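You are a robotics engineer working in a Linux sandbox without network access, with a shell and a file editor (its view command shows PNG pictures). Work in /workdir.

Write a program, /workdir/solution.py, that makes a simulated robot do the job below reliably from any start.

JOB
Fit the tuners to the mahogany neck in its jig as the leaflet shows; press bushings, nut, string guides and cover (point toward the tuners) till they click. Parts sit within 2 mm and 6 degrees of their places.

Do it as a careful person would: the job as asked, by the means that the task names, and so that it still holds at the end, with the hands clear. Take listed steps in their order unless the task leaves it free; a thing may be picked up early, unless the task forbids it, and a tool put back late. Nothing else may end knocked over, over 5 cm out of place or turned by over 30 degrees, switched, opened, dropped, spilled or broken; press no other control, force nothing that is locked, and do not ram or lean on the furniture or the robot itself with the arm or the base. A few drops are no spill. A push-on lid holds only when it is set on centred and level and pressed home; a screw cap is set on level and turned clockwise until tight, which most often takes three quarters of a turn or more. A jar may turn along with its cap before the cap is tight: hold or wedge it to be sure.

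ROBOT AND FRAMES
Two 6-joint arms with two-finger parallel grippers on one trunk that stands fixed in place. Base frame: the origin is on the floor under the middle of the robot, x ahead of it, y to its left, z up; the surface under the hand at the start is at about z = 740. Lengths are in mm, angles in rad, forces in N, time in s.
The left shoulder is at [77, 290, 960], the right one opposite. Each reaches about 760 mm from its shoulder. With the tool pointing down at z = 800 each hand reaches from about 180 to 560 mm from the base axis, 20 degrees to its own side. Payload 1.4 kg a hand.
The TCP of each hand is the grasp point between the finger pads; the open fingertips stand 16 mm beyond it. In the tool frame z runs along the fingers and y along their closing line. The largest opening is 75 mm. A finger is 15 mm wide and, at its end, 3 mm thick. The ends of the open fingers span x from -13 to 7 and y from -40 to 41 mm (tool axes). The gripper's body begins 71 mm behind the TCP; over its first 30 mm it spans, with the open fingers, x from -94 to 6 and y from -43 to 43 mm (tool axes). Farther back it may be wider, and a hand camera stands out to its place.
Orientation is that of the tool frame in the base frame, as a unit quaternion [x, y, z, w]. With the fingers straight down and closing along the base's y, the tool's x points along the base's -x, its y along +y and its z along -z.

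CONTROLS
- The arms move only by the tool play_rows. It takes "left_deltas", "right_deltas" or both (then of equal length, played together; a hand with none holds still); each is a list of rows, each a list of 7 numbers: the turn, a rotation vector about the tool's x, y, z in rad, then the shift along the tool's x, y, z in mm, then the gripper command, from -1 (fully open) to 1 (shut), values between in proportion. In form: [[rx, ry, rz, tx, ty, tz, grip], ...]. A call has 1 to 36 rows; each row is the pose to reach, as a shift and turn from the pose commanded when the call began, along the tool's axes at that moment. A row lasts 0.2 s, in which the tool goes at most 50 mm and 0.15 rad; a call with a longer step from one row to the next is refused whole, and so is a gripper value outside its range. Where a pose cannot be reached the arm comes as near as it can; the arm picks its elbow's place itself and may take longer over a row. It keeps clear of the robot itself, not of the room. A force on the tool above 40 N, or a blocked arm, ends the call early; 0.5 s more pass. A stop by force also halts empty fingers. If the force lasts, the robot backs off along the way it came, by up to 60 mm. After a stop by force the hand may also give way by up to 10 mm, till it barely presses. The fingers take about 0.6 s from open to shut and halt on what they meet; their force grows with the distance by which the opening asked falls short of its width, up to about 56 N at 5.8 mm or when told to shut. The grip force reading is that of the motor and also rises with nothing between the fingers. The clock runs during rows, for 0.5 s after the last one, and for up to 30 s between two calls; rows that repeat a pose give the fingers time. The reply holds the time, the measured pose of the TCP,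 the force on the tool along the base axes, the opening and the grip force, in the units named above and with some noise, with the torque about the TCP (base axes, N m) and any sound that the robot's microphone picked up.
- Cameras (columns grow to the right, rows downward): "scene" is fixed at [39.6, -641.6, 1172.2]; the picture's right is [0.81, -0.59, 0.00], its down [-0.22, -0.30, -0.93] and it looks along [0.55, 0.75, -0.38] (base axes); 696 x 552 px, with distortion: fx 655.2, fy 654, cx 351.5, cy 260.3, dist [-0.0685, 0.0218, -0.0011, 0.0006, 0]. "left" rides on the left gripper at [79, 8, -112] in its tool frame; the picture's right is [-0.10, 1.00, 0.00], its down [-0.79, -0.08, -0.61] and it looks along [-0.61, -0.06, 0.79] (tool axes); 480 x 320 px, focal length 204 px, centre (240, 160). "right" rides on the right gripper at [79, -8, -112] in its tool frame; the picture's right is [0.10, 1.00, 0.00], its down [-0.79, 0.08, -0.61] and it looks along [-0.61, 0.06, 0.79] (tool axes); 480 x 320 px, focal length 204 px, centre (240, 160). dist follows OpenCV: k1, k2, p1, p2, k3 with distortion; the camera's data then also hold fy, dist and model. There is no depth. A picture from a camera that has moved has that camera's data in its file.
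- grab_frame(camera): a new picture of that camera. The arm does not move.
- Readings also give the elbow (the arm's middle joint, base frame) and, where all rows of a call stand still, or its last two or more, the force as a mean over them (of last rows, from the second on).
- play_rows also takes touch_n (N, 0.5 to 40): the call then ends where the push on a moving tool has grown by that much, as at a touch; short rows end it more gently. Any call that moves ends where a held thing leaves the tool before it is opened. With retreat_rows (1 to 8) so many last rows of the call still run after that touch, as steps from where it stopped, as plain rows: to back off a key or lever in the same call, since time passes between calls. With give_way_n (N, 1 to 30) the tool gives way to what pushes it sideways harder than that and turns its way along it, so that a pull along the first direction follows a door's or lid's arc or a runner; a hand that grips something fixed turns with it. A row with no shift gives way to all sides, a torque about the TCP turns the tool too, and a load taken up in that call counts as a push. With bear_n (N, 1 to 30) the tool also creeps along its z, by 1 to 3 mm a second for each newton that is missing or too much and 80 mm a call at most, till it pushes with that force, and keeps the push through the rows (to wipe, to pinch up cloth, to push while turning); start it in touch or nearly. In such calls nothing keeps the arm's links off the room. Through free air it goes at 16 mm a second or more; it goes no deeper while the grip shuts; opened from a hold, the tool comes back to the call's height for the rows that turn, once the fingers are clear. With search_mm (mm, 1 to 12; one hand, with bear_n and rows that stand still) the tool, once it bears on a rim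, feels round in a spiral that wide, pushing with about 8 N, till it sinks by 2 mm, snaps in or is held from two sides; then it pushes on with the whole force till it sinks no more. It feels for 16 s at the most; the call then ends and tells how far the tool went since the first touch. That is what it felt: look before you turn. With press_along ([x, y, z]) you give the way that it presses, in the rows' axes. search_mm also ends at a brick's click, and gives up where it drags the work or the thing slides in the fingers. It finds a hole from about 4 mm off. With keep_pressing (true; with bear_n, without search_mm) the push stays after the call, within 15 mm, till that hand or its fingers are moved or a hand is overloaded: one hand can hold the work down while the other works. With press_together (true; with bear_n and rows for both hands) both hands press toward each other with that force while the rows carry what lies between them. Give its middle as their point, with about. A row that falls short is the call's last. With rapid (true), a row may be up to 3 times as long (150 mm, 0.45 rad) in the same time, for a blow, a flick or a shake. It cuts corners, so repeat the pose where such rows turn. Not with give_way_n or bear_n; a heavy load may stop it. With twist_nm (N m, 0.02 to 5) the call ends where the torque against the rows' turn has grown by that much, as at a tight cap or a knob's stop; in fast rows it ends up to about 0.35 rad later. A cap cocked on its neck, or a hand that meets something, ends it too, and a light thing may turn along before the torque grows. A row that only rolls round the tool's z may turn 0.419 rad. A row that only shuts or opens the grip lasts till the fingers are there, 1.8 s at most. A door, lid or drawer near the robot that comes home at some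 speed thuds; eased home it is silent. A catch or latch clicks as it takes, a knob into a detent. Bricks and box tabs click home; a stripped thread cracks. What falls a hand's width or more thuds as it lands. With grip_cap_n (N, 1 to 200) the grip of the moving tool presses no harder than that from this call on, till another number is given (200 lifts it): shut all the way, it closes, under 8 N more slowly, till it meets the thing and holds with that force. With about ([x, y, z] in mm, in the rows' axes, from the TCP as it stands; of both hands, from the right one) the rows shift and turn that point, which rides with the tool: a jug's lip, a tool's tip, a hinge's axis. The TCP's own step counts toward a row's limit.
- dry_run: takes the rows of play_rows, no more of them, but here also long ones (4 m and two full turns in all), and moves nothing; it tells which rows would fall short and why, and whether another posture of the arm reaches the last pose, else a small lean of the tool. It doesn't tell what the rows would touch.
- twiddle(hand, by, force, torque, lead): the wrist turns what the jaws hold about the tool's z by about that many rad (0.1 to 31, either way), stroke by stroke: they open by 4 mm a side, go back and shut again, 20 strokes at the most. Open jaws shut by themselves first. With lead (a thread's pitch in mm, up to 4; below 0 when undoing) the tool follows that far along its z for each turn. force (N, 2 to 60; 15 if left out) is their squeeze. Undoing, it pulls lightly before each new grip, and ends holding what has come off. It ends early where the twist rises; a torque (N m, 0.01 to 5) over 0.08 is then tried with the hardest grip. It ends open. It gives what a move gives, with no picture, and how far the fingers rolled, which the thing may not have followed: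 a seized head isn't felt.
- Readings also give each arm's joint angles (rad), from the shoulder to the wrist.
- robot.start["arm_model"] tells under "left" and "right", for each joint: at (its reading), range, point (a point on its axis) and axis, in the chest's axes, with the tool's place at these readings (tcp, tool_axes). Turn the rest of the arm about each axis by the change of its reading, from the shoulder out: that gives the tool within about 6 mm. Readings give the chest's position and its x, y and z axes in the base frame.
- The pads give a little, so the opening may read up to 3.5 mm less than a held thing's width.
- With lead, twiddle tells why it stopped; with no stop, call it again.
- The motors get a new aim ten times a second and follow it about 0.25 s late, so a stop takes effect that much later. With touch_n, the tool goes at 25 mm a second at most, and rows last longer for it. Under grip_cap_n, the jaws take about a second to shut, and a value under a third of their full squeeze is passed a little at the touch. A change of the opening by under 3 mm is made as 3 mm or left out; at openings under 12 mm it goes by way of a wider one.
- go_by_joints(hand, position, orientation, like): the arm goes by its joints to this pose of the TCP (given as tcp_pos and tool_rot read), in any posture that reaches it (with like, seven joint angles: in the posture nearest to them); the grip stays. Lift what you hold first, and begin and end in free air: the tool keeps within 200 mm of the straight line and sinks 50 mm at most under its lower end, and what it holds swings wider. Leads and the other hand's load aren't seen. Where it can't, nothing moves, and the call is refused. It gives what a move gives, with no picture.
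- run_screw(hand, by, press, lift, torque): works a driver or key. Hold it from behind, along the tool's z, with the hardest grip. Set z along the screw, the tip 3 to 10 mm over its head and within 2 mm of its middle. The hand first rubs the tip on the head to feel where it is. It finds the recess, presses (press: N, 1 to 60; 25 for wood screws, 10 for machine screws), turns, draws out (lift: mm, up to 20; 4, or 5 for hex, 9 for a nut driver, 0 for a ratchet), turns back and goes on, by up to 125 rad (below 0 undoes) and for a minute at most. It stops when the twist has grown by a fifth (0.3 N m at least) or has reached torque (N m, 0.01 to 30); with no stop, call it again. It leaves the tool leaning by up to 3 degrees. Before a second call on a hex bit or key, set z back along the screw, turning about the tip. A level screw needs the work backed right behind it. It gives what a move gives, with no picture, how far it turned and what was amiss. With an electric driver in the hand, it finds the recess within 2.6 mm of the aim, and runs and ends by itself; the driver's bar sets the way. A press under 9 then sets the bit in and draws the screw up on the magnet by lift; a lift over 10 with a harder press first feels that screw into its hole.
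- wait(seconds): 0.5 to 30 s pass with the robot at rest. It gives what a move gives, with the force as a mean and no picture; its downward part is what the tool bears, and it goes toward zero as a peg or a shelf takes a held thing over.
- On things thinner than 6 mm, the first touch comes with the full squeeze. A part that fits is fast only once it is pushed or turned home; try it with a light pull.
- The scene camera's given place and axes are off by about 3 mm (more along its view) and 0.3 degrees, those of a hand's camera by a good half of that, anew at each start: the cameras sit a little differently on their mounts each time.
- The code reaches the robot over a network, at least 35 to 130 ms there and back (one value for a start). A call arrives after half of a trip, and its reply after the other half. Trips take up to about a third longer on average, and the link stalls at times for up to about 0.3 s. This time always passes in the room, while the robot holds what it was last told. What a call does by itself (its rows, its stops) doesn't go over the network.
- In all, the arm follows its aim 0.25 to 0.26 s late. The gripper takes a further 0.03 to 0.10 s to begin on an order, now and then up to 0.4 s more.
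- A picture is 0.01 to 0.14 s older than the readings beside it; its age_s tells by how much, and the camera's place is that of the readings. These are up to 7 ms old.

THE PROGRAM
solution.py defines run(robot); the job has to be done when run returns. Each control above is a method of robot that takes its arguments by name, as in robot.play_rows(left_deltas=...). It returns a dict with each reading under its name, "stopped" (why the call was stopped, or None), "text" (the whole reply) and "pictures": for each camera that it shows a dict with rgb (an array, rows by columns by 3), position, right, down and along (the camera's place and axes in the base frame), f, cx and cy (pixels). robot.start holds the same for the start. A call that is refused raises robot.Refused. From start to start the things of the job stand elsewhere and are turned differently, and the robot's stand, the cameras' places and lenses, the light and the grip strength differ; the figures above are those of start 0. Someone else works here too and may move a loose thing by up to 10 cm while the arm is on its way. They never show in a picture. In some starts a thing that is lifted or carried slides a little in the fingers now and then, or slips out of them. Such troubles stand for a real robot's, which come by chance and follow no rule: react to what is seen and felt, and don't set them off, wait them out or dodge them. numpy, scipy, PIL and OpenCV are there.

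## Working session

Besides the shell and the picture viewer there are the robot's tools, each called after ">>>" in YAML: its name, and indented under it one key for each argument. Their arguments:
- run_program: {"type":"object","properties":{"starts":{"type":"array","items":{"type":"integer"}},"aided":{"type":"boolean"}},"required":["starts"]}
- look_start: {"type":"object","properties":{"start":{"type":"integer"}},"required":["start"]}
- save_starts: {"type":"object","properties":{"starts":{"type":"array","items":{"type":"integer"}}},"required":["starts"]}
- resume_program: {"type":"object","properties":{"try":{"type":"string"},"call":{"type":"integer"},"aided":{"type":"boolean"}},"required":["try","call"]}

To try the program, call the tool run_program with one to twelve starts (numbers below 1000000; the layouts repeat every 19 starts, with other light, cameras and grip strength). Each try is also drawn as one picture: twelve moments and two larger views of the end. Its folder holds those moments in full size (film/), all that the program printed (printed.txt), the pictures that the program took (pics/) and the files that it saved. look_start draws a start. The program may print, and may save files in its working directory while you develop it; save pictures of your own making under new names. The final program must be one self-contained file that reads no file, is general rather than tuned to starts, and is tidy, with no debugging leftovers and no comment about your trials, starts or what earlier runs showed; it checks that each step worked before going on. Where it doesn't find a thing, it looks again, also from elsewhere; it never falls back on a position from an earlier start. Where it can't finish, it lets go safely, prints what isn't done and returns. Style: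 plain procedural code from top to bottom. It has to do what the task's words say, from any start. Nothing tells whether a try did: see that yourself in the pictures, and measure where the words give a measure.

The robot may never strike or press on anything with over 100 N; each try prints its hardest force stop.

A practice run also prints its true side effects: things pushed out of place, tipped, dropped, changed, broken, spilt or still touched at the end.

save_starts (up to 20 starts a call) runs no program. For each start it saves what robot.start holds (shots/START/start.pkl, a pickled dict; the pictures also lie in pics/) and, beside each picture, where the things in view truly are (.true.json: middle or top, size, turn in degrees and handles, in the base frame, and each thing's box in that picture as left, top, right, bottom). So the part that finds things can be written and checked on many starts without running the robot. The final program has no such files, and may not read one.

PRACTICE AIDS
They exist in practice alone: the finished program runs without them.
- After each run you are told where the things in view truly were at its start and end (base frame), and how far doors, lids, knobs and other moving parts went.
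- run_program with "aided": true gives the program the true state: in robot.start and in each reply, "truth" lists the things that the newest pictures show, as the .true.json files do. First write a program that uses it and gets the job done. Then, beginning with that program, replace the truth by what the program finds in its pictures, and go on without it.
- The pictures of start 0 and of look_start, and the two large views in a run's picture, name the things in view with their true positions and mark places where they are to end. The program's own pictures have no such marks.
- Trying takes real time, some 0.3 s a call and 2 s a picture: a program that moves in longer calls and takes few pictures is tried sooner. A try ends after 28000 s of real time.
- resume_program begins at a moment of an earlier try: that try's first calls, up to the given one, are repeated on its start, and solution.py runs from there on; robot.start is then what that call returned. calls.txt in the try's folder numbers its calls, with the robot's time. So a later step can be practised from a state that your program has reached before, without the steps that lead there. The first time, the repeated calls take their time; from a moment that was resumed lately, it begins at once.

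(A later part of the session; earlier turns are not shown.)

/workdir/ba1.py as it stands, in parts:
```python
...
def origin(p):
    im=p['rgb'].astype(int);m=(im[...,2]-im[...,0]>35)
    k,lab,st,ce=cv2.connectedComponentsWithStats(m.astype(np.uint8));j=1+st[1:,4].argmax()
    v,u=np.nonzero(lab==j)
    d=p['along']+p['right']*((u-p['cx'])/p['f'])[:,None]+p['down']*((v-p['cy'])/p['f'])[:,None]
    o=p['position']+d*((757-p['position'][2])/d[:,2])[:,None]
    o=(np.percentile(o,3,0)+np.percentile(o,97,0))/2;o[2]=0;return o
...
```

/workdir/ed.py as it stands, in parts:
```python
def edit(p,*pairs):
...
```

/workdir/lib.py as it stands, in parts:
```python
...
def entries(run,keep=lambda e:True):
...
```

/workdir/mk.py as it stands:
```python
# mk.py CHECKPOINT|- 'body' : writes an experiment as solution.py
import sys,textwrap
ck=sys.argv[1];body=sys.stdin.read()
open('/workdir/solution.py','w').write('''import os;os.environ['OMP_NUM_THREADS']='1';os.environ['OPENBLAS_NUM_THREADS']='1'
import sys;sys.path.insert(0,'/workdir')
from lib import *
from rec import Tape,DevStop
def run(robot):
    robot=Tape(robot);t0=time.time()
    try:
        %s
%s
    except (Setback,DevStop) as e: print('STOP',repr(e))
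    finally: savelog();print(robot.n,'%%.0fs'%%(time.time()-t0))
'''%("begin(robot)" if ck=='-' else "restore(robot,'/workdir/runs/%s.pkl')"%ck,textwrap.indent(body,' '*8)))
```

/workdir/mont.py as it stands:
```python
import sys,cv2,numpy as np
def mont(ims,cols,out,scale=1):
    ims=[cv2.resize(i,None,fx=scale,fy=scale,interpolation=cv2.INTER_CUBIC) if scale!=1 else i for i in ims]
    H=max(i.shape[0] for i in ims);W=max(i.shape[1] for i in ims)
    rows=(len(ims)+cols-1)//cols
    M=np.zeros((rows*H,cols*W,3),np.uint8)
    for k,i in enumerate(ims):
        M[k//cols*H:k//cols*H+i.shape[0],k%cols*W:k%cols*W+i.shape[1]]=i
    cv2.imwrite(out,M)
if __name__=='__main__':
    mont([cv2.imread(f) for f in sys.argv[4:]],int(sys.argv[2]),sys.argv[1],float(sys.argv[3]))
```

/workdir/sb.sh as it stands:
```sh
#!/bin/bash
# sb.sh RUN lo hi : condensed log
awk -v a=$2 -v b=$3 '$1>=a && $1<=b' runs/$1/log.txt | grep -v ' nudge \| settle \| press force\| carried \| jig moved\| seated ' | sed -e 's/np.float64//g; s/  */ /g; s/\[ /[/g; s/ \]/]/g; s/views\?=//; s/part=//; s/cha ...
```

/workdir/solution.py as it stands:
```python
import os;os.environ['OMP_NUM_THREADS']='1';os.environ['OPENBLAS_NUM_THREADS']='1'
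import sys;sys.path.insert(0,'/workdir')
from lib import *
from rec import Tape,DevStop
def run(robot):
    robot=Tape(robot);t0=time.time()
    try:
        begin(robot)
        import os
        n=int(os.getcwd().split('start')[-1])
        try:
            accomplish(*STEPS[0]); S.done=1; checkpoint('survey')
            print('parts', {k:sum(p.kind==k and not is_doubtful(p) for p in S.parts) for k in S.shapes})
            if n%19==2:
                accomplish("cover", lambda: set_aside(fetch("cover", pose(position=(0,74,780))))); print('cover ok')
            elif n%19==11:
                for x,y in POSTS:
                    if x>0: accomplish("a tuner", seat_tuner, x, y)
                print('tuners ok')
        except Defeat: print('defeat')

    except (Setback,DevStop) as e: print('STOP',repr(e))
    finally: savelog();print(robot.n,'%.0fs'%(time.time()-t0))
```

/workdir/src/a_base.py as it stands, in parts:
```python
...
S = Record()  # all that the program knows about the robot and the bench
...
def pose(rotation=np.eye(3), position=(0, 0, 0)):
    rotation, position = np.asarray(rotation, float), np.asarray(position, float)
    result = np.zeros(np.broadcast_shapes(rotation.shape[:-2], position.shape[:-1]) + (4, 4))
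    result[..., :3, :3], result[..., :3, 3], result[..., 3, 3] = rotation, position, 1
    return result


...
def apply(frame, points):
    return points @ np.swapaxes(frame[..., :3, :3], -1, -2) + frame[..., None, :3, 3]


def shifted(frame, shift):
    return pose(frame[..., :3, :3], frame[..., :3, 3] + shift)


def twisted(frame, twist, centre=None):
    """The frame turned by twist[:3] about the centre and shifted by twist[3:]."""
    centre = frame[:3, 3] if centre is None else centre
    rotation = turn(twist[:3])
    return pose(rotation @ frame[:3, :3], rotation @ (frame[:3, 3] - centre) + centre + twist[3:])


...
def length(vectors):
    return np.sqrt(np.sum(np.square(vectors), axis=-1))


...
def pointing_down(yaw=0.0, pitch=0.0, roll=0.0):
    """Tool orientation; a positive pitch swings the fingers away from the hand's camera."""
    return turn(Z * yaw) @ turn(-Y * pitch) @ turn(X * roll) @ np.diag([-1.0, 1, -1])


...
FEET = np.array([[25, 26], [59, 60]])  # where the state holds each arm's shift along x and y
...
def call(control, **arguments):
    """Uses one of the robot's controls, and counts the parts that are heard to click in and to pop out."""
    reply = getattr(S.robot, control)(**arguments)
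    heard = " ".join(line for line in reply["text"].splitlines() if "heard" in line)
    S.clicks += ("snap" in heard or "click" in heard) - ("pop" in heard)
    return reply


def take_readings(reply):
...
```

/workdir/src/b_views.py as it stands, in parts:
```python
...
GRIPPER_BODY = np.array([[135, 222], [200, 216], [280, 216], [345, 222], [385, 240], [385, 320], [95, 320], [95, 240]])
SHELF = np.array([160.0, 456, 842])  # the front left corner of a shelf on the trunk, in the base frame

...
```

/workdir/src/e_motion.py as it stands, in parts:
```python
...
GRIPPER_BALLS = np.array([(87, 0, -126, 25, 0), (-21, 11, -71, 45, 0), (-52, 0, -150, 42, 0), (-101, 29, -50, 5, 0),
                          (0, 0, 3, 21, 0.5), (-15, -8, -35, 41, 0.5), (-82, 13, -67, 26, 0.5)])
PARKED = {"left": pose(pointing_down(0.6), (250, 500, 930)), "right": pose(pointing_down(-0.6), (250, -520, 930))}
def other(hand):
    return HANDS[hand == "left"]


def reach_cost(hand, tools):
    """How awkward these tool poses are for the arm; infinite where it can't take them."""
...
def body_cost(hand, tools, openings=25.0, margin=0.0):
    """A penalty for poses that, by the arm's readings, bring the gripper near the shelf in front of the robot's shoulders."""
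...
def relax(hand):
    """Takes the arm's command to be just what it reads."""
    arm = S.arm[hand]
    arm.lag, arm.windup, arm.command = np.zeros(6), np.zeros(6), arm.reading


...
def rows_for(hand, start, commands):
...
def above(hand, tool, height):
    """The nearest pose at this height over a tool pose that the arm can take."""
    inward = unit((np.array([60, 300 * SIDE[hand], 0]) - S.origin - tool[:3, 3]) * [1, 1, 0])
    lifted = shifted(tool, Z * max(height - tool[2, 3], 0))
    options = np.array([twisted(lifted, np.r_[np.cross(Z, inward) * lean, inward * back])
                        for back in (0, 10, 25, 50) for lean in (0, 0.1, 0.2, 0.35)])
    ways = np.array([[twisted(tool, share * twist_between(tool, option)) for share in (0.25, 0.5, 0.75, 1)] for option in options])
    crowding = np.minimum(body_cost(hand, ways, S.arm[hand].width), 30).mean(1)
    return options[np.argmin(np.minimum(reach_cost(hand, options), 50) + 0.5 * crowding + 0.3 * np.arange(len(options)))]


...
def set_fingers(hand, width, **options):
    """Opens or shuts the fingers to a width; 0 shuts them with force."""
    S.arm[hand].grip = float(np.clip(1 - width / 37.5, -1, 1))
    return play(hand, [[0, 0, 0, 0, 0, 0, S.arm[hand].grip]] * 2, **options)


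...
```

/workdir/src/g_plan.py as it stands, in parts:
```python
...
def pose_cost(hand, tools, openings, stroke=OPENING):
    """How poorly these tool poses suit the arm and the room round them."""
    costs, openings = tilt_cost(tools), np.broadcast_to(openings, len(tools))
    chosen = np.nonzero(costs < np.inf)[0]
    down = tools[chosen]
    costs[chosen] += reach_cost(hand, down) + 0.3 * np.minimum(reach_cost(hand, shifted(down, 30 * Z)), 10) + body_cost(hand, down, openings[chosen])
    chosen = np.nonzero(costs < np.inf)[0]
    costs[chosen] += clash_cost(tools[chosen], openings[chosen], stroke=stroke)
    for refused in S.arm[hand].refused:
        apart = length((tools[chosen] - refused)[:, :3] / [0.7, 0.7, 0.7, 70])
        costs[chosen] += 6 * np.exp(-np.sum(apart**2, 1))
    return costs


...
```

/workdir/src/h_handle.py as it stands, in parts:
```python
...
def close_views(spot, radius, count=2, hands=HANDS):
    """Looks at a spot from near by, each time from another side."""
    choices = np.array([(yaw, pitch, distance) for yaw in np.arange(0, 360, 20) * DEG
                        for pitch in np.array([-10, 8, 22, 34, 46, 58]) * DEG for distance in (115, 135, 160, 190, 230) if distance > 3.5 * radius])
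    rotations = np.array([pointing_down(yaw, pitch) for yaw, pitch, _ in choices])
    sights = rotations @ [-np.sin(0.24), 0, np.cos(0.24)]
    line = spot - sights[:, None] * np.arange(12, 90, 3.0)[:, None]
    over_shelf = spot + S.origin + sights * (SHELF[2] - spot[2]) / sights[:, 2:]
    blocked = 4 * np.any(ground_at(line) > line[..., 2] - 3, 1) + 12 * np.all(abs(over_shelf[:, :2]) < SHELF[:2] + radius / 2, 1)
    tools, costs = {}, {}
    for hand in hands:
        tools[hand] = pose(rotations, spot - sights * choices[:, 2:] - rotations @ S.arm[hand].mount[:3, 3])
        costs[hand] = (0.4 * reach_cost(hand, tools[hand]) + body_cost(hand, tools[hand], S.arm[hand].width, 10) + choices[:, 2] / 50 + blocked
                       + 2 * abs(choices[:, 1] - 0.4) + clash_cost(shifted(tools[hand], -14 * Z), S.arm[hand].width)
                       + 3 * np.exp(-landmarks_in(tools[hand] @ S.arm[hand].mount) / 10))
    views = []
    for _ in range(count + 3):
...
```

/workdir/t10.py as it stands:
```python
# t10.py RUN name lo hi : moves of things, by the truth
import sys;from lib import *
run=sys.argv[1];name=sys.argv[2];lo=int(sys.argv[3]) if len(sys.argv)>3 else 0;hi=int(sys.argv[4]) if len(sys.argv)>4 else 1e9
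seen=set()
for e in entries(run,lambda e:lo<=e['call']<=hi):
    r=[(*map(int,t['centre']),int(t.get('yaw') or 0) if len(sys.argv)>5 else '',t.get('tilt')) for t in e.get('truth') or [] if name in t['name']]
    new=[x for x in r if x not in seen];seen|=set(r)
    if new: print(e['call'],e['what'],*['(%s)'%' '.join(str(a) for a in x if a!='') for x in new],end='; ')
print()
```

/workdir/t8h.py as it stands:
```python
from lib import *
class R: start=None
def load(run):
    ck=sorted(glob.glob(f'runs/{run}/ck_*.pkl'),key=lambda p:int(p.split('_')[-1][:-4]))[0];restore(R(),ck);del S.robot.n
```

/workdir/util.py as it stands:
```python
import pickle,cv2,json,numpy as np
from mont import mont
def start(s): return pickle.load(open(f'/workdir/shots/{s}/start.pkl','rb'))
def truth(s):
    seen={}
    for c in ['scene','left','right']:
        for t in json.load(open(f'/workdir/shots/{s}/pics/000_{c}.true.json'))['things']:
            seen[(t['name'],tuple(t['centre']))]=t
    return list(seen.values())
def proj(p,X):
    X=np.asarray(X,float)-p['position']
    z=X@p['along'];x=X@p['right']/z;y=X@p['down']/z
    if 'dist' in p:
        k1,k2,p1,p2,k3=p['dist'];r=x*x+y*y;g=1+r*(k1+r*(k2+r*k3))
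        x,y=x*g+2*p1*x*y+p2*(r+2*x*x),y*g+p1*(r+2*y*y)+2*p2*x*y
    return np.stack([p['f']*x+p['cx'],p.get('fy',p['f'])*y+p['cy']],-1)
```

```bash
cd /workdir && cat rec.py | head -50; sed -n 250,275p runs/062_start21/calls.txt | cut -c1-200; awk '$1>=251 && $1<=275' runs/062_start21/log.txt | sed 's/np.float64//g; s/  */ /g' | cut -c1-200; ./sb.sh 062_start40 700 880 175 | grep -v measure | cut -c1-175 | tail -24
```

```text
# development: a stand-in for the robot that counts calls and keeps the truth
class DevStop(BaseException): pass
class Tape:
    def __init__(s,robot):
        s.r=robot;s.start=robot.start;s.Refused=robot.Refused;s.n=0;s.made=0;s.limit=4500;s.truth=robot.start.get('truth')
    def __getattr__(s,name):
        f=getattr(s.r,name)
        def g(**k):
            s.n+=1;s.made+=1
            if s.made>s.limit: raise DevStop
            r=f(**k)
            if r.get('truth'): s.truth=r['truth']
            x=[l for l in r['text'].split('\n') if l and not l.startswith(('left_','right_','chest','time_s','left joints','right joints','head pan','truth','pictures'))]
            x=[l for l in x if not (l.startswith('stops so far'))]
            if name=='grab_frame': x=[l for l in x if 'heard' in l]
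            if x and 'every row is in reach' not in x[0]:
                with open('log.txt','a') as o: print(s.n,'  >>',name,' | '.join(x)[:400],file=o)
            return r
        return g
250 399.6 s play_rows
251 399.8 s dry_run
252 405.2 s play_rows
253 406.8 s play_rows
254 408.2 s play_rows
255 408.3 s grab_frame
256 409.8 s play_rows
257 410.8 s play_rows
258 411.6 s play_rows
259 412.6 s play_rows
260 413.5 s play_rows
261 414.5 s play_rows
262 415.6 s play_rows
263 416.6 s play_rows
264 418.4 s play_rows
265 426.2 s play_rows
266 431.2 s play_rows
267 432.6 s play_rows
268 433.9 s play_rows
269 435.0 s play_rows
270 435.2 s dry_run
271 436.1 s play_rows
272 437.5 s play_rows
273 438.9 s play_rows
274 439.0 s grab_frame
275 439.2 s dry_run
251 drag cost=38.35 hand=right way=[ -0. -170. 0.] part=<cover [-169.8 364.2 740.4] t0 c0.50 e0.47>
255 settle miss=[ 2.2 5.1 -9.8] across=1.20 q3=1.32 swing=-0.06
256 nudge ask=2,30,-18,-24,5,4 got=2,37,-35,-22,9,2 surplus=[-0.2 0.1 -0. -0.9 0.3 -0.8]
256 settle miss=[-2. -3. -0.9] across=1.20 q3=1.29 swing=-0.02
257 nudge ask=1,1,0,14,0,-2 got=2,4,-5,14,1,0 surplus=[-0.1 0.2 -0.2 -0.6 -0.6 -0.3]
257 settle miss=[-0.2 -1.7 0.6] across=1.20 q3=1.28 swing=-0.23
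258 nudge ask=-3,0,0,7,-6,-5 got=-4,3,-3,10,-8,-2 surplus=[ 0.2 -0.3 0.1 -1.2 1.2 1.2]
258 settle miss=[ 0.3 -0. 1.1] across=1.20 q3=1.28 swing=-0.25
258 settle miss=[ 0.3 -0. -4.9] across=1.20 q3=1.28 swing=-0.25
259 nudge ask=-1,11,0,-12,-1,-4 got=0,16,-6,-16,0,2 surplus=[-0.2 -0.1 0.3 -1.3 -0.7 1.2]
259 settle miss=[-0.2 -1.9 0.4] across=1.20 q3=1.27 swing=-0.28
260 nudge ask=-3,0,0,7,-3,-5 got=-1,0,-1,16,0,-9 surplus=[ 0.8 -0.3 0.1 0.6 2.8 3.1]
260 settle miss=[0.5 1. 0.7] across=1.20 q3=1.27 swing=-0.56
260 settle miss=[0.5 1. 0.7] across=1.20 q3=1.27 swing=-0.56
260 settle miss=[ 0.5 1. -3.3] across=1.20 q3=1.27 swing=-0.56
261 nudge ask=0,0,16,-30,-1,6 got=0,1,1,-26,-2,2 surplus=[ 0.2 -0.1 0.1 -0.8 -0.6 0.8]
261 settle miss=[-1.3 -3.4 -2.9] across=1.20 q3=1.27 swing=-0.41
262 nudge ask=-1,0,13,-4,-1,1 got=-4,0,14,-19,-18,0 surplus=[-1. -0.4 0.1 -1.9 -3.8 -2.1]
262 settle miss=[-0.2 -3.8 -2.7] across=1.20 q3=1.29 swing=-0.43
263 nudge ask=0,0,5,8,11,3 got=-2,0,4,-4,-1,3 surplus=[-1.9 -0.7 0.3 -1.7 -6.4 -3.7]
263 settle miss=[ 0.2 -3.4 -2. ] across=1.20 q3=1.29 swing=-0.17
271 >> play_rows right hand out of reach, approached as far as the arm can: row 1 (row 1: the arm would meet the robot's body; short by 18.0 mm and 0.0 rad)
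729 plan move=None
731 >> dry_run right hand would fall short: row 5, 6, 7, 8, 9, 10, 11 (row 5: the arm would meet the robot's body; short by 5.0 mm and 0.0 rad; another posture of the arm reac
733 >> dry_run right hand would fall short: row 5, 6, 7, 8, 9, 10 (row 5: the arm would meet the robot's body; short by 3.0 mm and 0.0 rad; another posture of the arm reaches 
735 drag cost=154.11 hand=right way=[-0.4 -170. 0.] <cover [-177.2 372.8 740.1] t0 c0.97 e0.51>
737 >> play_rows right hand out of reach, approached as far as the arm can: row 5 (row 5: the arm would meet the robot's body; short by 5.0 mm and 0.0 rad)
754 >> dry_run right hand would fall short: row 1, 2, 3, 4 (row 1: the arm would meet the robot's body; short by 30.0 mm and 0.663 rad; another posture of the arm reaches the 
755 >> dry_run right hand would fall short: row 1, 2, 3, 4, 5 (row 1: the arm would meet the robot's body; short by 33.0 mm and 0.541 rad; another posture of the arm reaches t
756 >> play_rows right hand out of reach, approached as far as the arm can: row 1 (row 1: the arm would meet the robot's body; short by 16.0 mm and 0.017 rad)
769 inspect m151/0,m86/11 <cover [-177.5 205.8 740.1] t0 c0.97 e0.51> found=
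769 setback the cover isn't where it was put
800 recount m371/79,m175/62,m205/70,m293/68 found=<cover [-175.4 265.8 740.3] t0 c0.90 e0.52>,<guide [-99.2 226.3 741.5] t73 c0.48 e0.25>,<guide [-104.2 345.8 756.3] t154 c0.4
811 inspect m259/56,m130/0 <cover [-175.4 265.8 740.3] t0 c0.90 e0.52> found=
833 recount m207/57,m304/69,m381/91,m218/59 found=<cover [-175.4 264.6 740.] t0 c0.98 e0.71>,<far tuner [-189.2 174.8 756.6] t111 c0.91 e0.16>,<far tuner [-194.8 344.7 740.] t
845 inspect m186/46,m105/0 <cover [-175.4 264.6 740.] t0 c0.98 e0.71> found=<cover [-175.1 265.3 740.1] t0 c0.19 e0.42>
847 >> dry_run right hand would fall short: row 1, 2, 3, 4, 5, 6, 7, 8, 9 (row 1: the arm would meet the robot's body; short by 10.0 mm and 0.314 rad; another posture of the a
849 >> dry_run right hand would fall short: row 1, 2, 3, 4, 5, 6, 7, 8, 9 (row 1: the arm would meet the robot's body; short by 11.0 mm and 0.349 rad; another posture of the a
851 >> dry_run right hand would fall short: row 1, 2, 3, 4, 5, 6, 7, 8, 9 (row 1: the arm would meet the robot's body; short by 6.0 mm and 0.192 rad; another posture of the ar
856 >> dry_run left hand would fall short: row 7, 8, 9 (row 7: the arm would meet the robot's body; short by 17.0 mm and 0.0 rad; no clear posture reaches the last pose from h
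858 plan right width=36.10 direct=True cost=42.74
861 >> play_rows right hand out of reach, approached as far as the arm can: row 2 (row 2: the arm would meet the robot's body; short by 6.0 mm and 0.0 rad)
864 before m0/0 <cover [-175.1 265.3 740.1] t0 c1.00 e1.00> ch=[0. 0. 0. 0. 0. 0.]
870 shut miss=[-0. 0.7 -0.2 -0.7 -1. -1.2] width=34.80
877 held m42/0 <cover [-0.5 -300.5 753.1] t1 c0.53 e0.54> ch=[0.1 -0.6 -0.3 0.4 -0.2 1.2]
880 aside off=[-0.3 0.3 0.2 -1.6 0.5 1.5] <cover [0. -300. 740.] t0 c0.00 e0.00>
```

```bash
cd /workdir && cat > t37.py <<'E'
from t8h import *
import os
for d in sorted(glob.glob('runs/060*')+glob.glob('runs/062*')+glob.glob('runs/059*')):
    run=os.path.basename(d)
    if not glob.glob(d+'/ck_*'): continue
    load(run);n=int(run.split('start')[1])%19
    T=[t for e in entries(run,lambda e:e['call']<100) for t in e.get('truth') or [] if 'mahogany' in t['name']]
    if not T: continue
    if 'c0' not in globals(): c0=None
    c=(S.cradle@[0,235,0,1])[:2]
    print(run,S.origin[:2],'true-est',np.array(T[0]['centre'][:2])-c-S.origin[:2],'feet',S.state[FEET].ravel())
E
python t37.py; sed -n 60,100p src/b_views.py; grep -n "SPREADS\|spread" src/a_base.py | head; sed -n 122,141p src/a_base.py
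```

```text
059_start13 [535.43 -19.41] true-est [6.32 4.28] feet [ 6.3   1.03 -6.3  -1.03]
059_start2 [ 351.58 -170.26] true-est [-9.4  5. ] feet [ 3.73 -1.25 -3.73  1.25]
059_start3 [434.64 -16.04] true-est [8.21 1.02] feet [ 1.29  0.89 -1.29 -0.89]
059_start9 [535.21 -70.21] true-est [6.27 4.89] feet [ 6.57  0.26 -6.57 -0.26]
060_start11 [553.81  33.32] true-est [-12.14   0.65] feet [-3.09  4.15  3.09 -4.15]
060_start2 [ 351.41 -169.78] true-est [-8.76  4.04] feet [ 3.9  -0.94 -3.9   0.94]
060_start3 [435.   -16.22] true-est [7.85 1.21] feet [ 2.    0.97 -2.   -0.97]
060_start6 [500.88 -18.29] true-est [-8.68  3.79] feet [-2.63 -2.45  2.63  2.45]
060_start8 [391.26 -16.71] true-est [0.62 0.68] feet [-5.01  1.05  5.01 -1.05]
062_start11 [553.9   32.55] true-est [-12.37   2.01] feet [-3.36  2.22  3.36 -2.22]
062_start15 [ 393.37 -166.41] true-est [-1.11 -0.1 ] feet [ 9.66 -1.15 -9.66  1.15]
062_start17 [435.09 -68.02] true-est [6.86 2.94] feet [ 16.32  -1.1  -16.32   1.1 ]
062_start2 [ 351.97 -170.26] true-est [-10.26   5.11] feet [ 3.53 -0.77 -3.53  0.77]
062_start21 [ 352.08 -169.95] true-est [-9.87  3.58] feet [ 3.31 -1.27 -3.31  1.27]
062_start30 [553.58  33.31] true-est [-12.25   1.33] feet [-3.4   3.37  3.4  -3.37]
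062_start36 [436.59 -68.39] true-est [5.06 2.18] feet [ 15.76   0.84 -15.76  -0.84]
062_start40 [ 351.56 -169.85] true-est [-9.6   4.19] feet [ 4.25 -1.13 -4.25  1.13]
    between = np.clip((before - after) / np.minimum(before - 2 * top + after, -1e-6), -1, 1)
    return steps[index] + between * (steps[1] - steps[0]) / 2, merit[rows, index]


def fill(image, pixels, value):
    if len(pixels):
        hull = cv2.convexHull(np.round(np.clip(pixels, -3e4, 3e4) * 16).astype(np.int32))
        cv2.fillConvexPoly(image, hull, value, shift=4)


def silhouette(camera, points):
    """Pixels of a convex set of points, cut off where it passes behind the camera."""
    depth = project(camera, points)[1] - 15
    front, back = np.nonzero((depth[:, None] > 0) & (depth[None] <= 0))
    cuts = points[front] + (points[back] - points[front]) * (depth[front] / (depth[front] - depth[back]))[:, None]
    return project(camera, np.vstack([points[depth > 0], cuts]))[0]


def robot_mask(hand, camera):
    """Where the picture shows the gripper or the shelf on the robot's trunk."""
    arm, mask = S.arm[hand], np.zeros(PICTURE, np.uint8)
    fill(mask, silhouette(camera, SHELF * [(1, 1, 1), (1, -1, 1), (-1, -1, 1), (-1, 1, 1)] - S.origin), 1)
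    corners = np.array([[[x, y, z] for x in (low, high) for y in (0, thick)] for z, low, high, thick in FINGER_SECTIONS])
    for side in (1, -1):
        pixels = project(inverse(arm.tool_in_camera), (corners + Y * arm.width / 2) * [1, side, 1])[0]
        for k in range(len(pixels) - 1):
            fill(mask, pixels[k:k + 2].reshape(-1, 2), 1)
    cv2.fillPoly(mask, [GRIPPER_BODY], 1)
    mask = cv2.dilate(mask, cv2.getStructuringElement(cv2.MORPH_ELLIPSE, (5, 5)))
    mask[[0, -1]] = mask[:, [0, -1]] = 1
    return mask


def snap(hand):
    """A picture from a hand's camera, with colours as log ratios against the green mat."""
    arm, picture = S.arm[hand], call("grab_frame", camera=hand)["pictures"][hand]
    given = pose(turn(turn_of(np.c_[picture["right"], picture["down"], picture["along"]])), picture["position"])
    arm.pictures += 1
    arm.mount = twisted(arm.mount, twist_between(arm.mount, inverse(arm.reading) @ given) / arm.pictures)
    arm.reading = given @ inverse(arm.mount)
    rgb = picture["rgb"].astype(np.float32)
184:    S.spread[part] *= keep
185:    S.spread[:, part] *= keep
186:    S.spread[part, part] += np.diag(amount * REMAINDER**2)
213:    S.spread = np.diag(np.r_[ARM_SPREAD, ARM_SPREAD, np.ones(24)] ** 2)
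        axes[k], points[k] = frame[:3, :3] @ axes[k], frame[:3, :3] @ points[k] + frame[:3, 3]
        frame = frame @ step
    rest = pose(turn(turn_of(np.transpose(model["tool_axes"]))), model["tcp"] + 960 * Z)
    return axes, points, frame @ rest


# The readings differ from the truth by joint offsets, sag, backlash, the camera's mount, the arm's
# foot and a remainder that changes with posture. A Kalman filter holds these for both arms, along
# with the errors in the poses of the bodies whose edges serve as landmarks.
REMAINDER = np.array([0.002] * 3 + [0.45] * 3)
ARM_MEAN = np.r_[np.zeros(6), [0.0007, 0.001, 0.009, 0.017], [-0.0026] + [-0.0007] * 5, np.zeros(6),
                 [0, -0.012, 0, 0, 0, 0], np.zeros(6)]
ARM_SPREAD = np.r_[[0.012] * 3 + [0.04] * 3, [0.001, 0.001, 0.006, 0.01], [0.001] * 6,
                   [0.004] * 3 + [2.0] * 3, [0.008] * 3 + [6.0] * 3, REMAINDER]
ARM_STATE = {"left": slice(0, 34), "right": slice(34, 68)}
BODY_STATE = {"strip": slice(68, 74), "board": slice(74, 80), "neck": slice(80, 86), "jig": slice(86, 92)}
FEET = np.array([[25, 26], [59, 60]])  # where the state holds each arm's shift along x and y
STATE_SIZE = 92
```

```bash
cd /workdir && cat exp_body.txt | head -30; python mk.py - <<'E'
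import re
S.origin=np.zeros(3);out=[]
for hand,y in (('left',200),('right',100)):
  arm=S.arm[hand]
  oth=other(hand)
  call('go_by_joints',hand=oth,position=PARKED[oth][:3,3].tolist(),orientation=[0,1,0,0])
  take_readings(call('go_by_joints',hand=hand,position=[300,y,860],orientation=[0,1,0,0]))
  for width in (43,0):
    set_fingers(hand,width);relax(hand)
    for z in (745,737,770) if hand=='left' else (745,):
      for pitch in (0,-8,-16,-24,-32,-40):
        for yaw in (-24,-12,0,12,24) if z==745 and width else (0,):
          Rm=pointing_down(yaw*DEG,pitch*DEG);tip=Rm@[0,0,16]
          T=[pose(Rm,np.array([x,y,z])-tip) for x in (260,120)]
          t=call('dry_run',**{hand+'_deltas':rows_for(hand,arm.reading,T)})['text']
          m=re.search(r'row (\d): ([^;]*); short by ([\d.]+) mm',t)
          out.append((hand,width,z,pitch,yaw,(int(m[1]),m[2],120+float(m[3])) if m else None))
pickle.dump(out,open('/workdir/body2.pkl','wb'))
E
```

```text
rng=np.random.default_rng(int(robot.start['right_tcp_pos'][0]*10));out=[]
for hand in HANDS: 
    S.active=hand;park(hand)
for hand in HANDS:
    sweep(hand,pose(pointing_down(0),(330,250*SIDE[hand],880)-S.origin));arm=S.arm[hand];n=0
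    while n<190:
        T=pose(pointing_down(rng.uniform(-np.pi,np.pi),0),(rng.uniform(150,300),rng.uniform(-150,520)*SIDE[hand],rng.uniform(745,880)))
        T=twisted(T,np.r_[rng.normal(size=2)*.4,0,0,0,0]);B=shifted(T,-S.origin)[None]
        if not reach_cost(hand,B)[0]<3 or not (.01<body_cost(B)[0]<20 or (body_cost(B)[0]<20 and rng.random()<.25)): continue
        end=joint_angles(hand,T);way=np.array([joint_axes(hand,a)[2] for a in np.linspace(arm.angles,end,6)[1:-1]])
        start=with_lag(hand,arm.reading,arm.angles,arm.lag)
        r=robot.dry_run(**{hand+'_deltas':rows_for(hand,start,[*way,T])});n+=1
        out.append((hand,T,way,extra(r)))
    park(hand)
pickle.dump(out,open('body.pkl','wb'))
```

>>> run_program:
  starts: [2]
  aided: true

```text
start 2: the program ran to its end; ended at 20 s after 104 calls; force stops 0; side effects: none; picture: runs/063_start2/film.png
truly, at the start (base frame, mm): mahogany neck middle [483.0, 54.0, 777.0], turned -89.0 degrees; bass side tuner middle [189.0, -406.0, 761.0], turned 96.0 degrees; bass side tuner middle [268.0, -287.0, 767.0], turned -23.0 degrees; bass side tuner middle [509.0, -311.0, 758.0], turned -26.0 degrees; treble side tuner middle [252.0, -386.0, 767.0], turned -178.0 degrees; treble side tuner middle [345.0, -394.0, 767.0], turned 90.0 degrees; treble side tuner middle [463.0, -431.0, 767.0], turned -159.0 degrees; tuner bushing middle [246.0, 16.0, 744.0], turned -74.0 degrees; tuner bushing middle [247.0, -118.0, 744.0], turned 151.0 degrees; tuner bushing middle [229.0, 106.0, 753.0], turned 141.0 degrees; tuner bushing middle [182.0, -117.0, 746.0], turned 107.0 degrees; tuner bushing middle [212.0, -167.0, 753.0], turned -90.0 degrees; tuner bushing middle [179.0, -181.0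, 744.0], turned -90.0 degrees; bone nut middle [214.0, 244.0, 751.0], turned 86.0 degrees; truss rod cover middle [176.0, 192.0, 746.0], turned -119.0 degrees; string guide middle [243.0, 180.0, 744.0], turned 127.0 degrees
truly, at the end (base frame, mm): mahogany neck middle [483.0, 54.0, 777.0], turned -89.0 degrees; bass side tuner middle [189.0, -406.0, 761.0], turned 96.0 degrees; bass side tuner middle [268.0, -287.0, 767.0], turned -23.0 degrees; bass side tuner middle [509.0, -311.0, 758.0], turned -26.0 degrees; treble side tuner middle [252.0, -386.0, 767.0], turned -178.0 degrees; treble side tuner middle [345.0, -394.0, 767.0], turned 90.0 degrees; treble side tuner middle [463.0, -431.0, 767.0], turned -159.0 degrees; tuner bushing middle [246.0, 16.0, 744.0], turned -74.0 degrees; tuner bushing middle [247.0, -118.0, 744.0], turned 151.0 degrees; tuner bushing middle [229.0, 106.0, 753.0], turned 141.0 degrees; tuner bushing middle [182.0, -117.0, 746.0], turned 107.0 degrees; tuner bushing middle [212.0, -167.0, 753.0], turned -90.0 degrees; tuner bushing middle [179.0, -181.0, 744.0], turned -90.0 degrees; bone nut middle [214.0, 244.0, 751.0], turned 86.0 degrees; truss rod cover middle [176.0, 192.0, 746.0], turned -119.0 degrees; string guide middle [243.0, 180.0, 744.0], turned 127.0 degrees
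104 15s
```

```bash
cd /workdir && cat > t38.py <<'E'
from lib import *
def room_of(readings,openings,B=GRIPPER_BALLS):
    centres = B[:, :3] + np.reshape(openings, (-1, 1, 1)) * B[:, 4:] * Y
    points = apply(readings, np.concatenate([centres, centres * [1, -1, 1]], 1))
    beyond = abs(points - TRUNK[0]) - TRUNK[1]
    r=(length(np.maximum(beyond, 0)) + np.minimum(beyond.max(-1), 0) - np.tile(B[:, 3], 2))
    return r.min(-1),r.argmin(-1)%len(B)
last=None
for hand,width,z,pitch,yaw,r in pickle.load(open('body2.pkl','rb')):
    Rm=pointing_down(yaw*DEG,pitch*DEG);tip=Rm@[0,0,16];xs=np.arange(260,119,-1.)
    T=pose(Rm,np.c_[xs,xs*0+200,xs*0+z]-tip);room,k=room_of(T,width);i=np.argmax(room<0) if (room<0).any() else -1
    key=(hand,width,z,pitch if z==745 and width else 0)
    if key!=last: print();print(*key,end=': ');last=key
    print('%s/%d(b%d)'%('-' if r is None else ('%d'%r[2] if r[0]==2 else 'r1'),xs[i],k[i]),end='  ')
E
python t38.py
```

```text
left 43 745 0: 193/180(b5)  193/176(b5)  191/173(b5)  180/176(b5)  187/180(b5)  
left 43 745 -8: 180/173(b5)  171/169(b5)  163/166(b5)  171/169(b5)  180/173(b5)  
left 43 745 -16: 172/166(b5)  163/162(b5)  156/158(b5)  163/162(b5)  172/166(b5)  
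left 43 745 -24: 167/159(b5)  158/154(b5)  149/151(b5)  158/154(b5)  167/159(b5)  
left 43 745 -32: 158/151(b5)  150/146(b5)  141/143(b5)  150/146(b5)  158/151(b5)  
left 43 745 -40: 152/143(b5)  141/137(b5)  133/134(b5)  140/137(b5)  151/143(b5)  
left 43 737 0: 252/244(b0)  169/163(b5)  153/155(b5)  144/146(b5)  137/136(b5)  126/124(b5)  
left 43 770 0: 171/173(b5)  168/167(b5)  164/160(b5)  159/154(b5)  158/149(b5)  153/144(b5)  
left 0 745 0: 191/173(b5)  163/166(b5)  156/158(b5)  147/151(b5)  141/143(b5)  131/134(b5)  
left 0 737 0: 250/244(b0)  169/163(b5)  153/155(b5)  144/146(b5)  137/136(b5)  126/124(b5)  
left 0 770 0: 171/173(b5)  167/167(b5)  164/160(b5)  159/154(b5)  158/149(b5)  153/144(b5)  
right 43 745 0: 187/180(b5)  180/176(b5)  171/173(b5)  180/176(b5)  188/180(b5)  
right 43 745 -8: 180/173(b5)  171/169(b5)  162/166(b5)  171/169(b5)  178/173(b5)  
right 43 745 -16: 171/166(b5)  163/162(b5)  155/158(b5)  162/162(b5)  r1/166(b5)  
right 43 745 -24: 165/159(b5)  156/154(b5)  146/151(b5)  r1/154(b5)  r1/159(b5)  
right 43 745 -32: 157/151(b5)  149/146(b5)  r1/143(b5)  r1/146(b5)  r1/151(b5)  
right 43 745 -40: 149/143(b5)  r1/137(b5)  r1/134(b5)  r1/137(b5)  r1/143(b5)  
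right 0 745 0: 171/173(b5)  163/166(b5)  155/158(b5)  146/151(b5)  r1/143(b5)  r1/134(b5)  
```

```bash
cd /workdir && python - <<'E'
from ed import edit
edit('src/e_motion.py',("(0, 0, 3, 21, 0.5), (-15, -8, -35, 41, 0.5), (-82, 13, -67, 26, 0.5)])",
"(0, 0, 3, 21, 0.5), (-15, -8, -35, 41, 0.5), (-82, 13, -67, 26, 0.5),\n                          (6, 9, -17, 17, 0.5), (6, 14, -29, 17, 0.5), (6, 19, -41, 17, 0.5), (6, 23, -55, 17, 0.5)])"),
("""    options = np.array([twisted(lifted, np.r_[np.cross(Z, inward) * lean, inward * back])
                        for back in (0, 10, 25, 50) for lean in (0, 0.1, 0.2, 0.35)])
""","""    changes = np.array([(lean, back, 0) for back in (0, 10, 25, 50) for lean in (0, 0.1, 0.2, 0.35)] + [(0, 0, ahead) for ahead in (15, 30, 50)])
    options = np.array([twisted(lifted, np.r_[np.cross(Z, inward) * lean, inward * back + ahead * X]) for lean, back, ahead in changes])
"""),
("0.5 * crowding + 0.3 * np.arange(len(options)))]","0.5 * crowding + changes @ [3, 0.08, 0.02])]"),
('"""The nearest pose at this height over a tool pose that the arm can take."""','"""The nearest pose at this height over a tool pose that the arm can take, clear of the robot\'s body."""'))
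edit('src/g_plan.py',("    costs[chosen] += reach_cost(hand, down) + 0.3 * np.minimum(reach_cost(hand, shifted(down, 30 * Z)), 10) + body_cost(hand, down, openings[chosen])",
"""    costs[chosen] += reach_cost(hand, down) + 0.3 * np.minimum(reach_cost(hand, shifted(down, 30 * Z)), 10)
    costs[chosen] += np.maximum(*(body_cost(hand, shifted(down, lift * Z), openings[chosen]) for lift in (-3, 20)))"""))
edit('src/h_handle.py',("np.array([-10, 8, 22, 34, 46, 58])","np.array([-40, -25, -10, 8, 22, 34, 46, 58])"),
("12 * np.all(abs(over_shelf[:, :2]) < SHELF[:2] + radius / 2, 1)","np.clip((SHELF[:2] + radius + 20 - abs(over_shelf[:, :2])).min(1) / 2, 0, 20)"))
edit('src/b_views.py',("SHELF = np.array([160.0, 456, 842])","SHELF = np.array([166.0, 460, 842])"))
E
python t38.py | head -8; ./sb.sh 062_start11 83 330 170 | grep -v "measure\| tap \| sink " | head -30;  python t10.py 062_start11 bass 83 4000 y | cut -c1-900
```

```text
left 43 745 0: 193/188(b10)  193/180(b10)  191/173(b5)  180/180(b10)  187/188(b10)  
left 43 745 -8: 180/179(b9)  171/171(b9)  163/166(b5)  171/171(b9)  180/179(b9)  
left 43 745 -16: 172/172(b9)  163/163(b9)  156/158(b5)  163/163(b9)  172/172(b9)  
left 43 745 -24: 167/165(b9)  158/155(b9)  149/151(b5)  158/155(b9)  167/165(b9)  
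left 43 745 -32: 158/157(b9)  150/147(b9)  141/143(b5)  150/147(b9)  158/157(b9)  
left 43 745 -40: 152/149(b9)  141/139(b9)  133/134(b5)  140/139(b9)  151/149(b9)  
left 43 737 0: 252/244(b0)  169/163(b5)  153/155(b5)  144/146(b5)  137/136(b5)  126/124(b5)  
85 survey m357/0,m300/0,m333/0,m215/0,m136/0,m108/0,m304/0,m223/0,m95/0,m48/0,m55/0,m106/0,m146/0,m324/0,m340/0,m204/0 found=<cover [-145.2 319.8 749.2] t0 c0.94 e0.68>,<
85 checkpoint name=survey
96 inspect m40/4,m127/0 <far tuner [138.7 -215.2 747.2] t13 c0.81 e0.31> found=<nut [156.2 -160.1 744.1] t15 c0.75 e0.22>
96 slots lead=0.03
121 slots lead=-0.02
131 inspect m388/21,m345/0 <far tuner [-90.5 -102. 744.5] t21 c0.78 e0.20> found=<far tuner [-93.8 -105. 746.5] t24 c0.90 e0.34>
133 plan right width=5.80 direct=True cost=4.33
138 before m181/0 <far tuner [-93.8 -105.1 746.5] t25 c0.60 e0.48> ch=[-1. -0.3 -1.2 0.1 -0.1 0.]
144 shut miss=[0. 0.1 -0. 0.8 0.6 -2.1] width=4.40
152 held m346/6 <far tuner [20.3 -39.1 768.9] t1 c0.00 e0.32> ch=[-0.3 0.2 1.6 -0. -0.1 -0.4]
194 inspect m234/84,m187/3 <near tuner [76. -221.5 749.] t0 c0.81 e0.35> found=<near tuner [75.3 -221.3 749.3] t0 c0.75 e0.40>,<far tuner [131.7 -217.7 751.3] t19 c0.56 e
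204 inspect m95/52,m135/0 <far tuner [131.7 -217.7 751.3] t19 c0.56 e0.24> found=<near tuner [142. -216.9 746.6] t16 c0.76 e0.24>
214 inspect m195/10,m260/67 <near tuner [-134.7 -191. 746.2] t36 c0.76 e0.41> found=<near tuner [-135.4 -190.9 747.] t31 c0.64 e0.38>
224 inspect m205/59,m223/52 <near tuner [-52.1 -264.6 748.5] t16 c0.86 e0.42> found=<near tuner [-51.4 -264.4 748.6] t17 c0.83 e0.48>
235 inspect m213/35,m123/0 <cover [-145.2 319.8 749.2] t0 c0.94 e0.68> found=<cover [-145.5 319.7 749.5] t0 c0.98 e0.69>
247 inspect m133/14,m115/13 <nut [-83.3 360.8 742.4] t90 c1.01 e0.48> found=<nut [-83.8 360.5 742.6] t90 c1.01 e0.61>
247 slots lead=-0.20
325 recount m261/43,m0/0,m2/2,m171/118,m202/89,m272/51,m476/144,m366/83,m211/70,m329/200,m253/171,m275/16,m364/0,m298/7,m193/55 found=<nut [-83.4 360.9 742.4] t90 c0.99 e
85 survey (455 -77 768 -142 26) (699 -176 762 -53 15) (711 -112 758 98 0); 144 shut (461 -76 767 -143 26); 152 held (582 -6 785 -88 8); 158 tap (588 -1 784 -90 6); 164 tap (585 -3 784 -89 7); 169 tap (580 -7 778 -90 9); 183 measure (578 -10 777 -90 0); 640 shut (700 -176 762 -55 15); 647 held (583 34 788 -84 1); 650 tap (586 33 784 -86 1); 654 tap (586 32 784 -87 1); 659 tap (587 32 784 -87 1); 664 tap (583 32 783 -87 1); 668 tap (586 32 784 -85 1); 674 tap (587 33 784 -85 1); 679 tap (584 33 783 -88 0); 682 held (585 31 788 -88 2); 688 tap (590 32 784 -88 2); 693 tap (579 33 783 -85 1); 699 tap (579 -10 777 -90 0) (592 23 784 -88 2); 704 tap (583 31 784 -89 1); 710 tap (587 32 784 -88 1); 716 tap (587 32 784 -85 3); 722 tap (585 34 784 -87 2); 725 held (583 30 785 -88 1); 730 tap (587 34 784 -89 1); 736 tap (586 34 784 -87 2); 741 tap (587 32 783 -86 1); 746 tap (579 31 782 -90 0); 747 
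```

```bash
cd /workdir && ./sb.sh 062_start11 325 900 190 | grep -v "measure\| tap \| sink \|recount" | head -40; echo; ./sb.sh 062_start30 84 605 170 | grep -v "measure\| tap \| sink \|recount" | head -40
```

```text
335 inspect m18/5,m122/1 <far tuner [187. -145.7 740.1] t0 c0.26 e0.24> found=<far tuner [184.8 -145.3 740.3] t0 c0.45 e0.34>
335 plan move=None
335 setback no arm gets at the far tuner
366 inspect m22/7,m123/0 <far tuner [184.8 -145.3 740.3] t0 c0.45 e0.34> found=<far tuner [184.5 -145.4 740.3] t0 c0.43 e0.33>
366 plan move=None
366 setback no arm gets at the far tuner
396 inspect m21/5,m121/1 <far tuner [184.5 -145.4 740.3] t0 c0.43 e0.33> found=<far tuner [184.9 -145.4 740.2] t0 c0.41 e0.31>
396 plan move=None
396 setback no arm gets at the far tuner
426 inspect m16/4,m119/2 <far tuner [184.9 -145.4 740.2] t0 c0.41 e0.31> found=<far tuner [184.8 -146. 740.4] t0 c0.42 e0.31>
426 plan move=None
426 setback no arm gets at the far tuner
456 inspect m19/4,m123/3 <far tuner [184.8 -146. 740.4] t0 c0.42 e0.31> found=<far tuner [185. -144.6 740.1] t0 c0.44 e0.37>
456 plan move=None
456 setback no arm gets at the far tuner
487 inspect m11/4,m123/2 <far tuner [185. -144.6 740.1] t0 c0.44 e0.37> found=<far tuner [184.6 -145.7 740.2] t0 c0.37 e0.29>
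487 plan move=None
487 setback no arm gets at the far tuner
516 inspect m13/4,m91/1 <nut [133.6 -145.5 748.6] t24 c0.63 e0.38> found=
526 inspect m239/85,m201/5 <near tuner [75.6 -221.2 749.3] t0 c0.71 e0.32> found=<near tuner [75.2 -221.3 749.4] t0 c0.77 e0.40>
536 inspect m195/6,m268/70 <near tuner [-134.5 -191.3 746.9] t36 c0.70 e0.35> found=<near tuner [-134.1 -191.4 747.3] t37 c0.59 e0.41>
546 inspect m197/53,m231/51 <near tuner [-51.6 -264.4 748.8] t17 c0.68 e0.35> found=<near tuner [-51.4 -264.6 748.8] t17 c0.83 e0.49>
557 inspect m228/4,m120/0 <cover [-145.3 322.6 749.6] t4 c0.82 e0.52> found=<cover [-145.6 319.8 749.6] t0 c1.01 e0.75>
569 inspect m126/15,m112/13 <nut [-83.4 360.9 742.4] t90 c0.99 e0.56> found=<nut [-84. 360.9 742.7] t90 c1.01 e0.64>
569 slots lead=-0.19
580 inspect m16/3,m123/1 <far tuner [184.6 -145.7 740.2] t0 c0.37 e0.29> found=<far tuner [185.1 -145.7 740.3] t0 c0.41 e0.29>,<nut [141.2 -151.6 745.8] t23 c0.95 e0.25>
580 plan move=None
580 setback no arm gets at the far tuner
610 inspect m34/10,m98/0 <nut [141.2 -151.6 745.8] t23 c0.95 e0.25> found=
620 inspect m37/3,m125/0 <near tuner [143. -218.7 747.5] t14 c0.66 e0.24> found=<far tuner [133.7 -217.5 749.9] t13 c0.69 e0.25>,<near tuner [167.2 -157.1 743.6] t11 c0.40 e0.21>
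622 plan right width=5.80 direct=True cost=11.91
627 before m49/2 <far tuner [135. -218.2 750.] t14 c0.77 e0.27> ch=[-0. 0.7 -0.1 1.3 -0.8 0.1]
640 shut miss=[0.5 1.1 0.8 0.6 -0. 1.2] width=4.40
647 held m84/0 <far tuner [21.8 2.2 770.5] t0 c0.09 e0.30> ch=[0. 0.1 1.9 0.2 -0.2 -0.7]
682 held m112/0 <far tuner [21.5 1.5 771.7] t3 c0.07 e0.34> ch=[-0.2 1.7 0.1 -0.1 -0.1 1.]
725 held m75/0 <far tuner [20.7 0.6 768.3] t2 c0.07 e0.36> ch=[-0.3 -0.9 0.2 0.3 -0.2 -0.3]
764 setback the far tuner won't go into its place
770 held m117/0 <far tuner [-69.4 -166.4 760.9] t7 c1.10 e0.30> ch=[0.2 0.4 0.1 0. 0.1 -0.4]
773 aside off=[0.5 -0.7 -0.2 3.4 1.1 2.] <far tuner [-68.5 -165.8 750.1] t7 c0.00 e0.00>
818 inspect m138/1,m346/112 <far tuner [-65. -164.6 752.1] t6 c0.00 e1.00> found=<far tuner [-59.9 -166.1 749.1] t0 c0.80 e0.42>

94 inspect m189/24,m332/112 <far tuner [-94.1 -105.1 746.9] t25 c0.95 e0.43> found=<far tuner [-93.9 -105.2 746.8] t24 c0.78 e0.41>
96 plan right width=5.80 direct=True cost=4.35
101 before m172/0 <far tuner [-94. -105.1 746.9] t25 c0.58 e0.48> ch=[-0.9 0.1 -1. -0.1 0.1 0.]
108 shut miss=[-0.3 0. -0.3 0.9 0.2 0.3] width=4.50
115 held m326/9 <far tuner [23.2 -39. 772.] t1 c0.15 e0.45> ch=[-0.1 0.8 -8.4 0.7 0.6 1.1]
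169 inspect m32/2,m126/0 <far tuner [138.9 -215.9 747.4] t13 c0.81 e0.31> found=<far tuner [140.2 -214.6 747.5] t14 c0.67 e0.30>
171 plan right width=5.80 direct=True cost=12.81
176 before m33/2 <far tuner [141.2 -214.7 747.6] t15 c1.03 e0.33> ch=[0.1 0.4 -0. 1. -0.2 0.]
186 shut miss=[-0.4 1.3 -0. 0. -0.2 0.3] width=4.50
193 held m109/0 <far tuner [19.7 1.7 766.8] t2 c0.25 e0.39> ch=[0.4 1.6 4.6 -2.4 0.6 -4.7] slid=True other=((0.2), (0.39))
226 held m92/0 <far tuner [21.2 -1.9 769.2] t2 c0.11 e0.36> ch=[0.6 0.4 4.1 -0.2 0.2 -0.1]
267 held m89/0 <far tuner [21.6 -0.1 771.5] t2 c0.07 e0.36> ch=[0.3 0.3 0.2 -0.4 0.2 0.1]
302 setback the far tuner won't go into its place
308 held m115/0 <far tuner [-69.5 -164.3 765.5] t14 c0.82 e0.31> ch=[0.5 0. 1.5 -0.2 0.2 -0.1]
311 aside off=[0.1 -1.4 0.1 1.4 0.5 1.7] <far tuner [-69. -164.9 754.7] t14 c0.00 e0.00>
345 inspect m131/0,m354/119 <far tuner [-67.6 -164.3 756.4] t13 c0.00 e1.00> found=<far tuner [-67.5 -163.7 749.2] t0 c0.79 e0.39>
348 plan left width=5.80 direct=True cost=4.14
353 before m111/0 <far tuner [-67.5 -164.3 749.2] t0 c0.75 e0.44> ch=[-0.1 0.3 0.4 -0.1 -0.6 0.]
368 shut miss=[1.1 0.7 0.4 1.7 -1.7 2.4] width=4.50
375 held m119/10 <far tuner [23.4 1.8 773.9] t0 c0.02 e0.41> ch=[-0.2 -0.2 0.2 1.5 -0.9 2.8] slid=True other=((0.13), (0.41))
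414 inspect m37/24,m113/0 <far tuner [163. -97.6 742.9] t4 c0.61 e0.25> found=
439 inspect m208/89,m201/8 <near tuner [75.8 -221.5 749.] t0 c0.78 e0.37> found=<near tuner [75.4 -221.2 749.2] t0 c0.72 e0.41>
449 inspect m179/3,m256/62 <near tuner [-134.4 -191.2 746.2] t37 c0.74 e0.35> found=<near tuner [-134.6 -191.3 747.] t35 c0.61 e0.36>
459 inspect m175/46,m211/42 <near tuner [-51.8 -264.7 748.8] t17 c0.87 e0.43> found=<near tuner [-51.5 -264.9 748.9] t17 c0.80 e0.49>
470 inspect m213/40,m114/1 <cover [-145.2 320.1 749.4] t0 c0.88 e0.49> found=<cover [-145.4 320.4 749.6] t0 c0.91 e0.58>
482 inspect m132/14,m106/9 <nut [-83.2 361.4 742.4] t90 c0.99 e0.44> found=<nut [-83.7 361.7 742.6] t90 c0.99 e0.58>
482 slots lead=-0.19
493 inspect m50/22,m118/0 <near tuner [156.5 -97.4 742.] t14 c0.77 e0.27> found=<far tuner [159.2 -97.8 742.3] t10 c0.84 e0.27>,<nut [144.5 -109.2 746.2] t20 c1.14 e0.27>
493 plan move=None
493 setback no arm gets at the far tuner
524 inspect m42/22,m115/0 <far tuner [159.2 -97.8 742.3] t10 c0.84 e0.27> found=<far tuner [156. -104.3 743.2] t15 c0.57 e0.27>
526 plan right width=5.80 direct=False cost=17.67
531 before m17/10 <far tuner [154.9 -103.1 743.2] t15 c0.67 e0.25> ch=[0.2 0. 0.3 -1.1 1.2 -0.]
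537 shut miss=[-0.4 1.5 0.2 0.3 0.8 2.4] width=4.50
545 held m137/0 <far tuner [-63.9 -168.1 763.1] t15 c0.31 e0.27> ch=[-1.8 -0.5 -1. 0.2 -0.4 0.4]
548 aside off=[0.2 -0.6 -0.4 -0.1 -0.4 0.4] <far tuner [-65.1 -167.7 751.7] t14 c0.00 e0.00>
557 inspect m302/81,m355/131 <far tuner [-65.2 -168.1 752.1] t14 c0.00 e1.00> found=<far tuner [-65. -158.1 749.2] t0 c0.87 e0.46>
560 plan left width=5.80 direct=True cost=4.31
566 before m117/0 <far tuner [-65. -158.9 749.2] t0 c0.77 e0.37> ch=[-0.2 0. -0.1 0. -0.8 0.]
571 shut miss=[0.1 0.8 -0.4 -0.7 0.6 0.7] width=4.50
```

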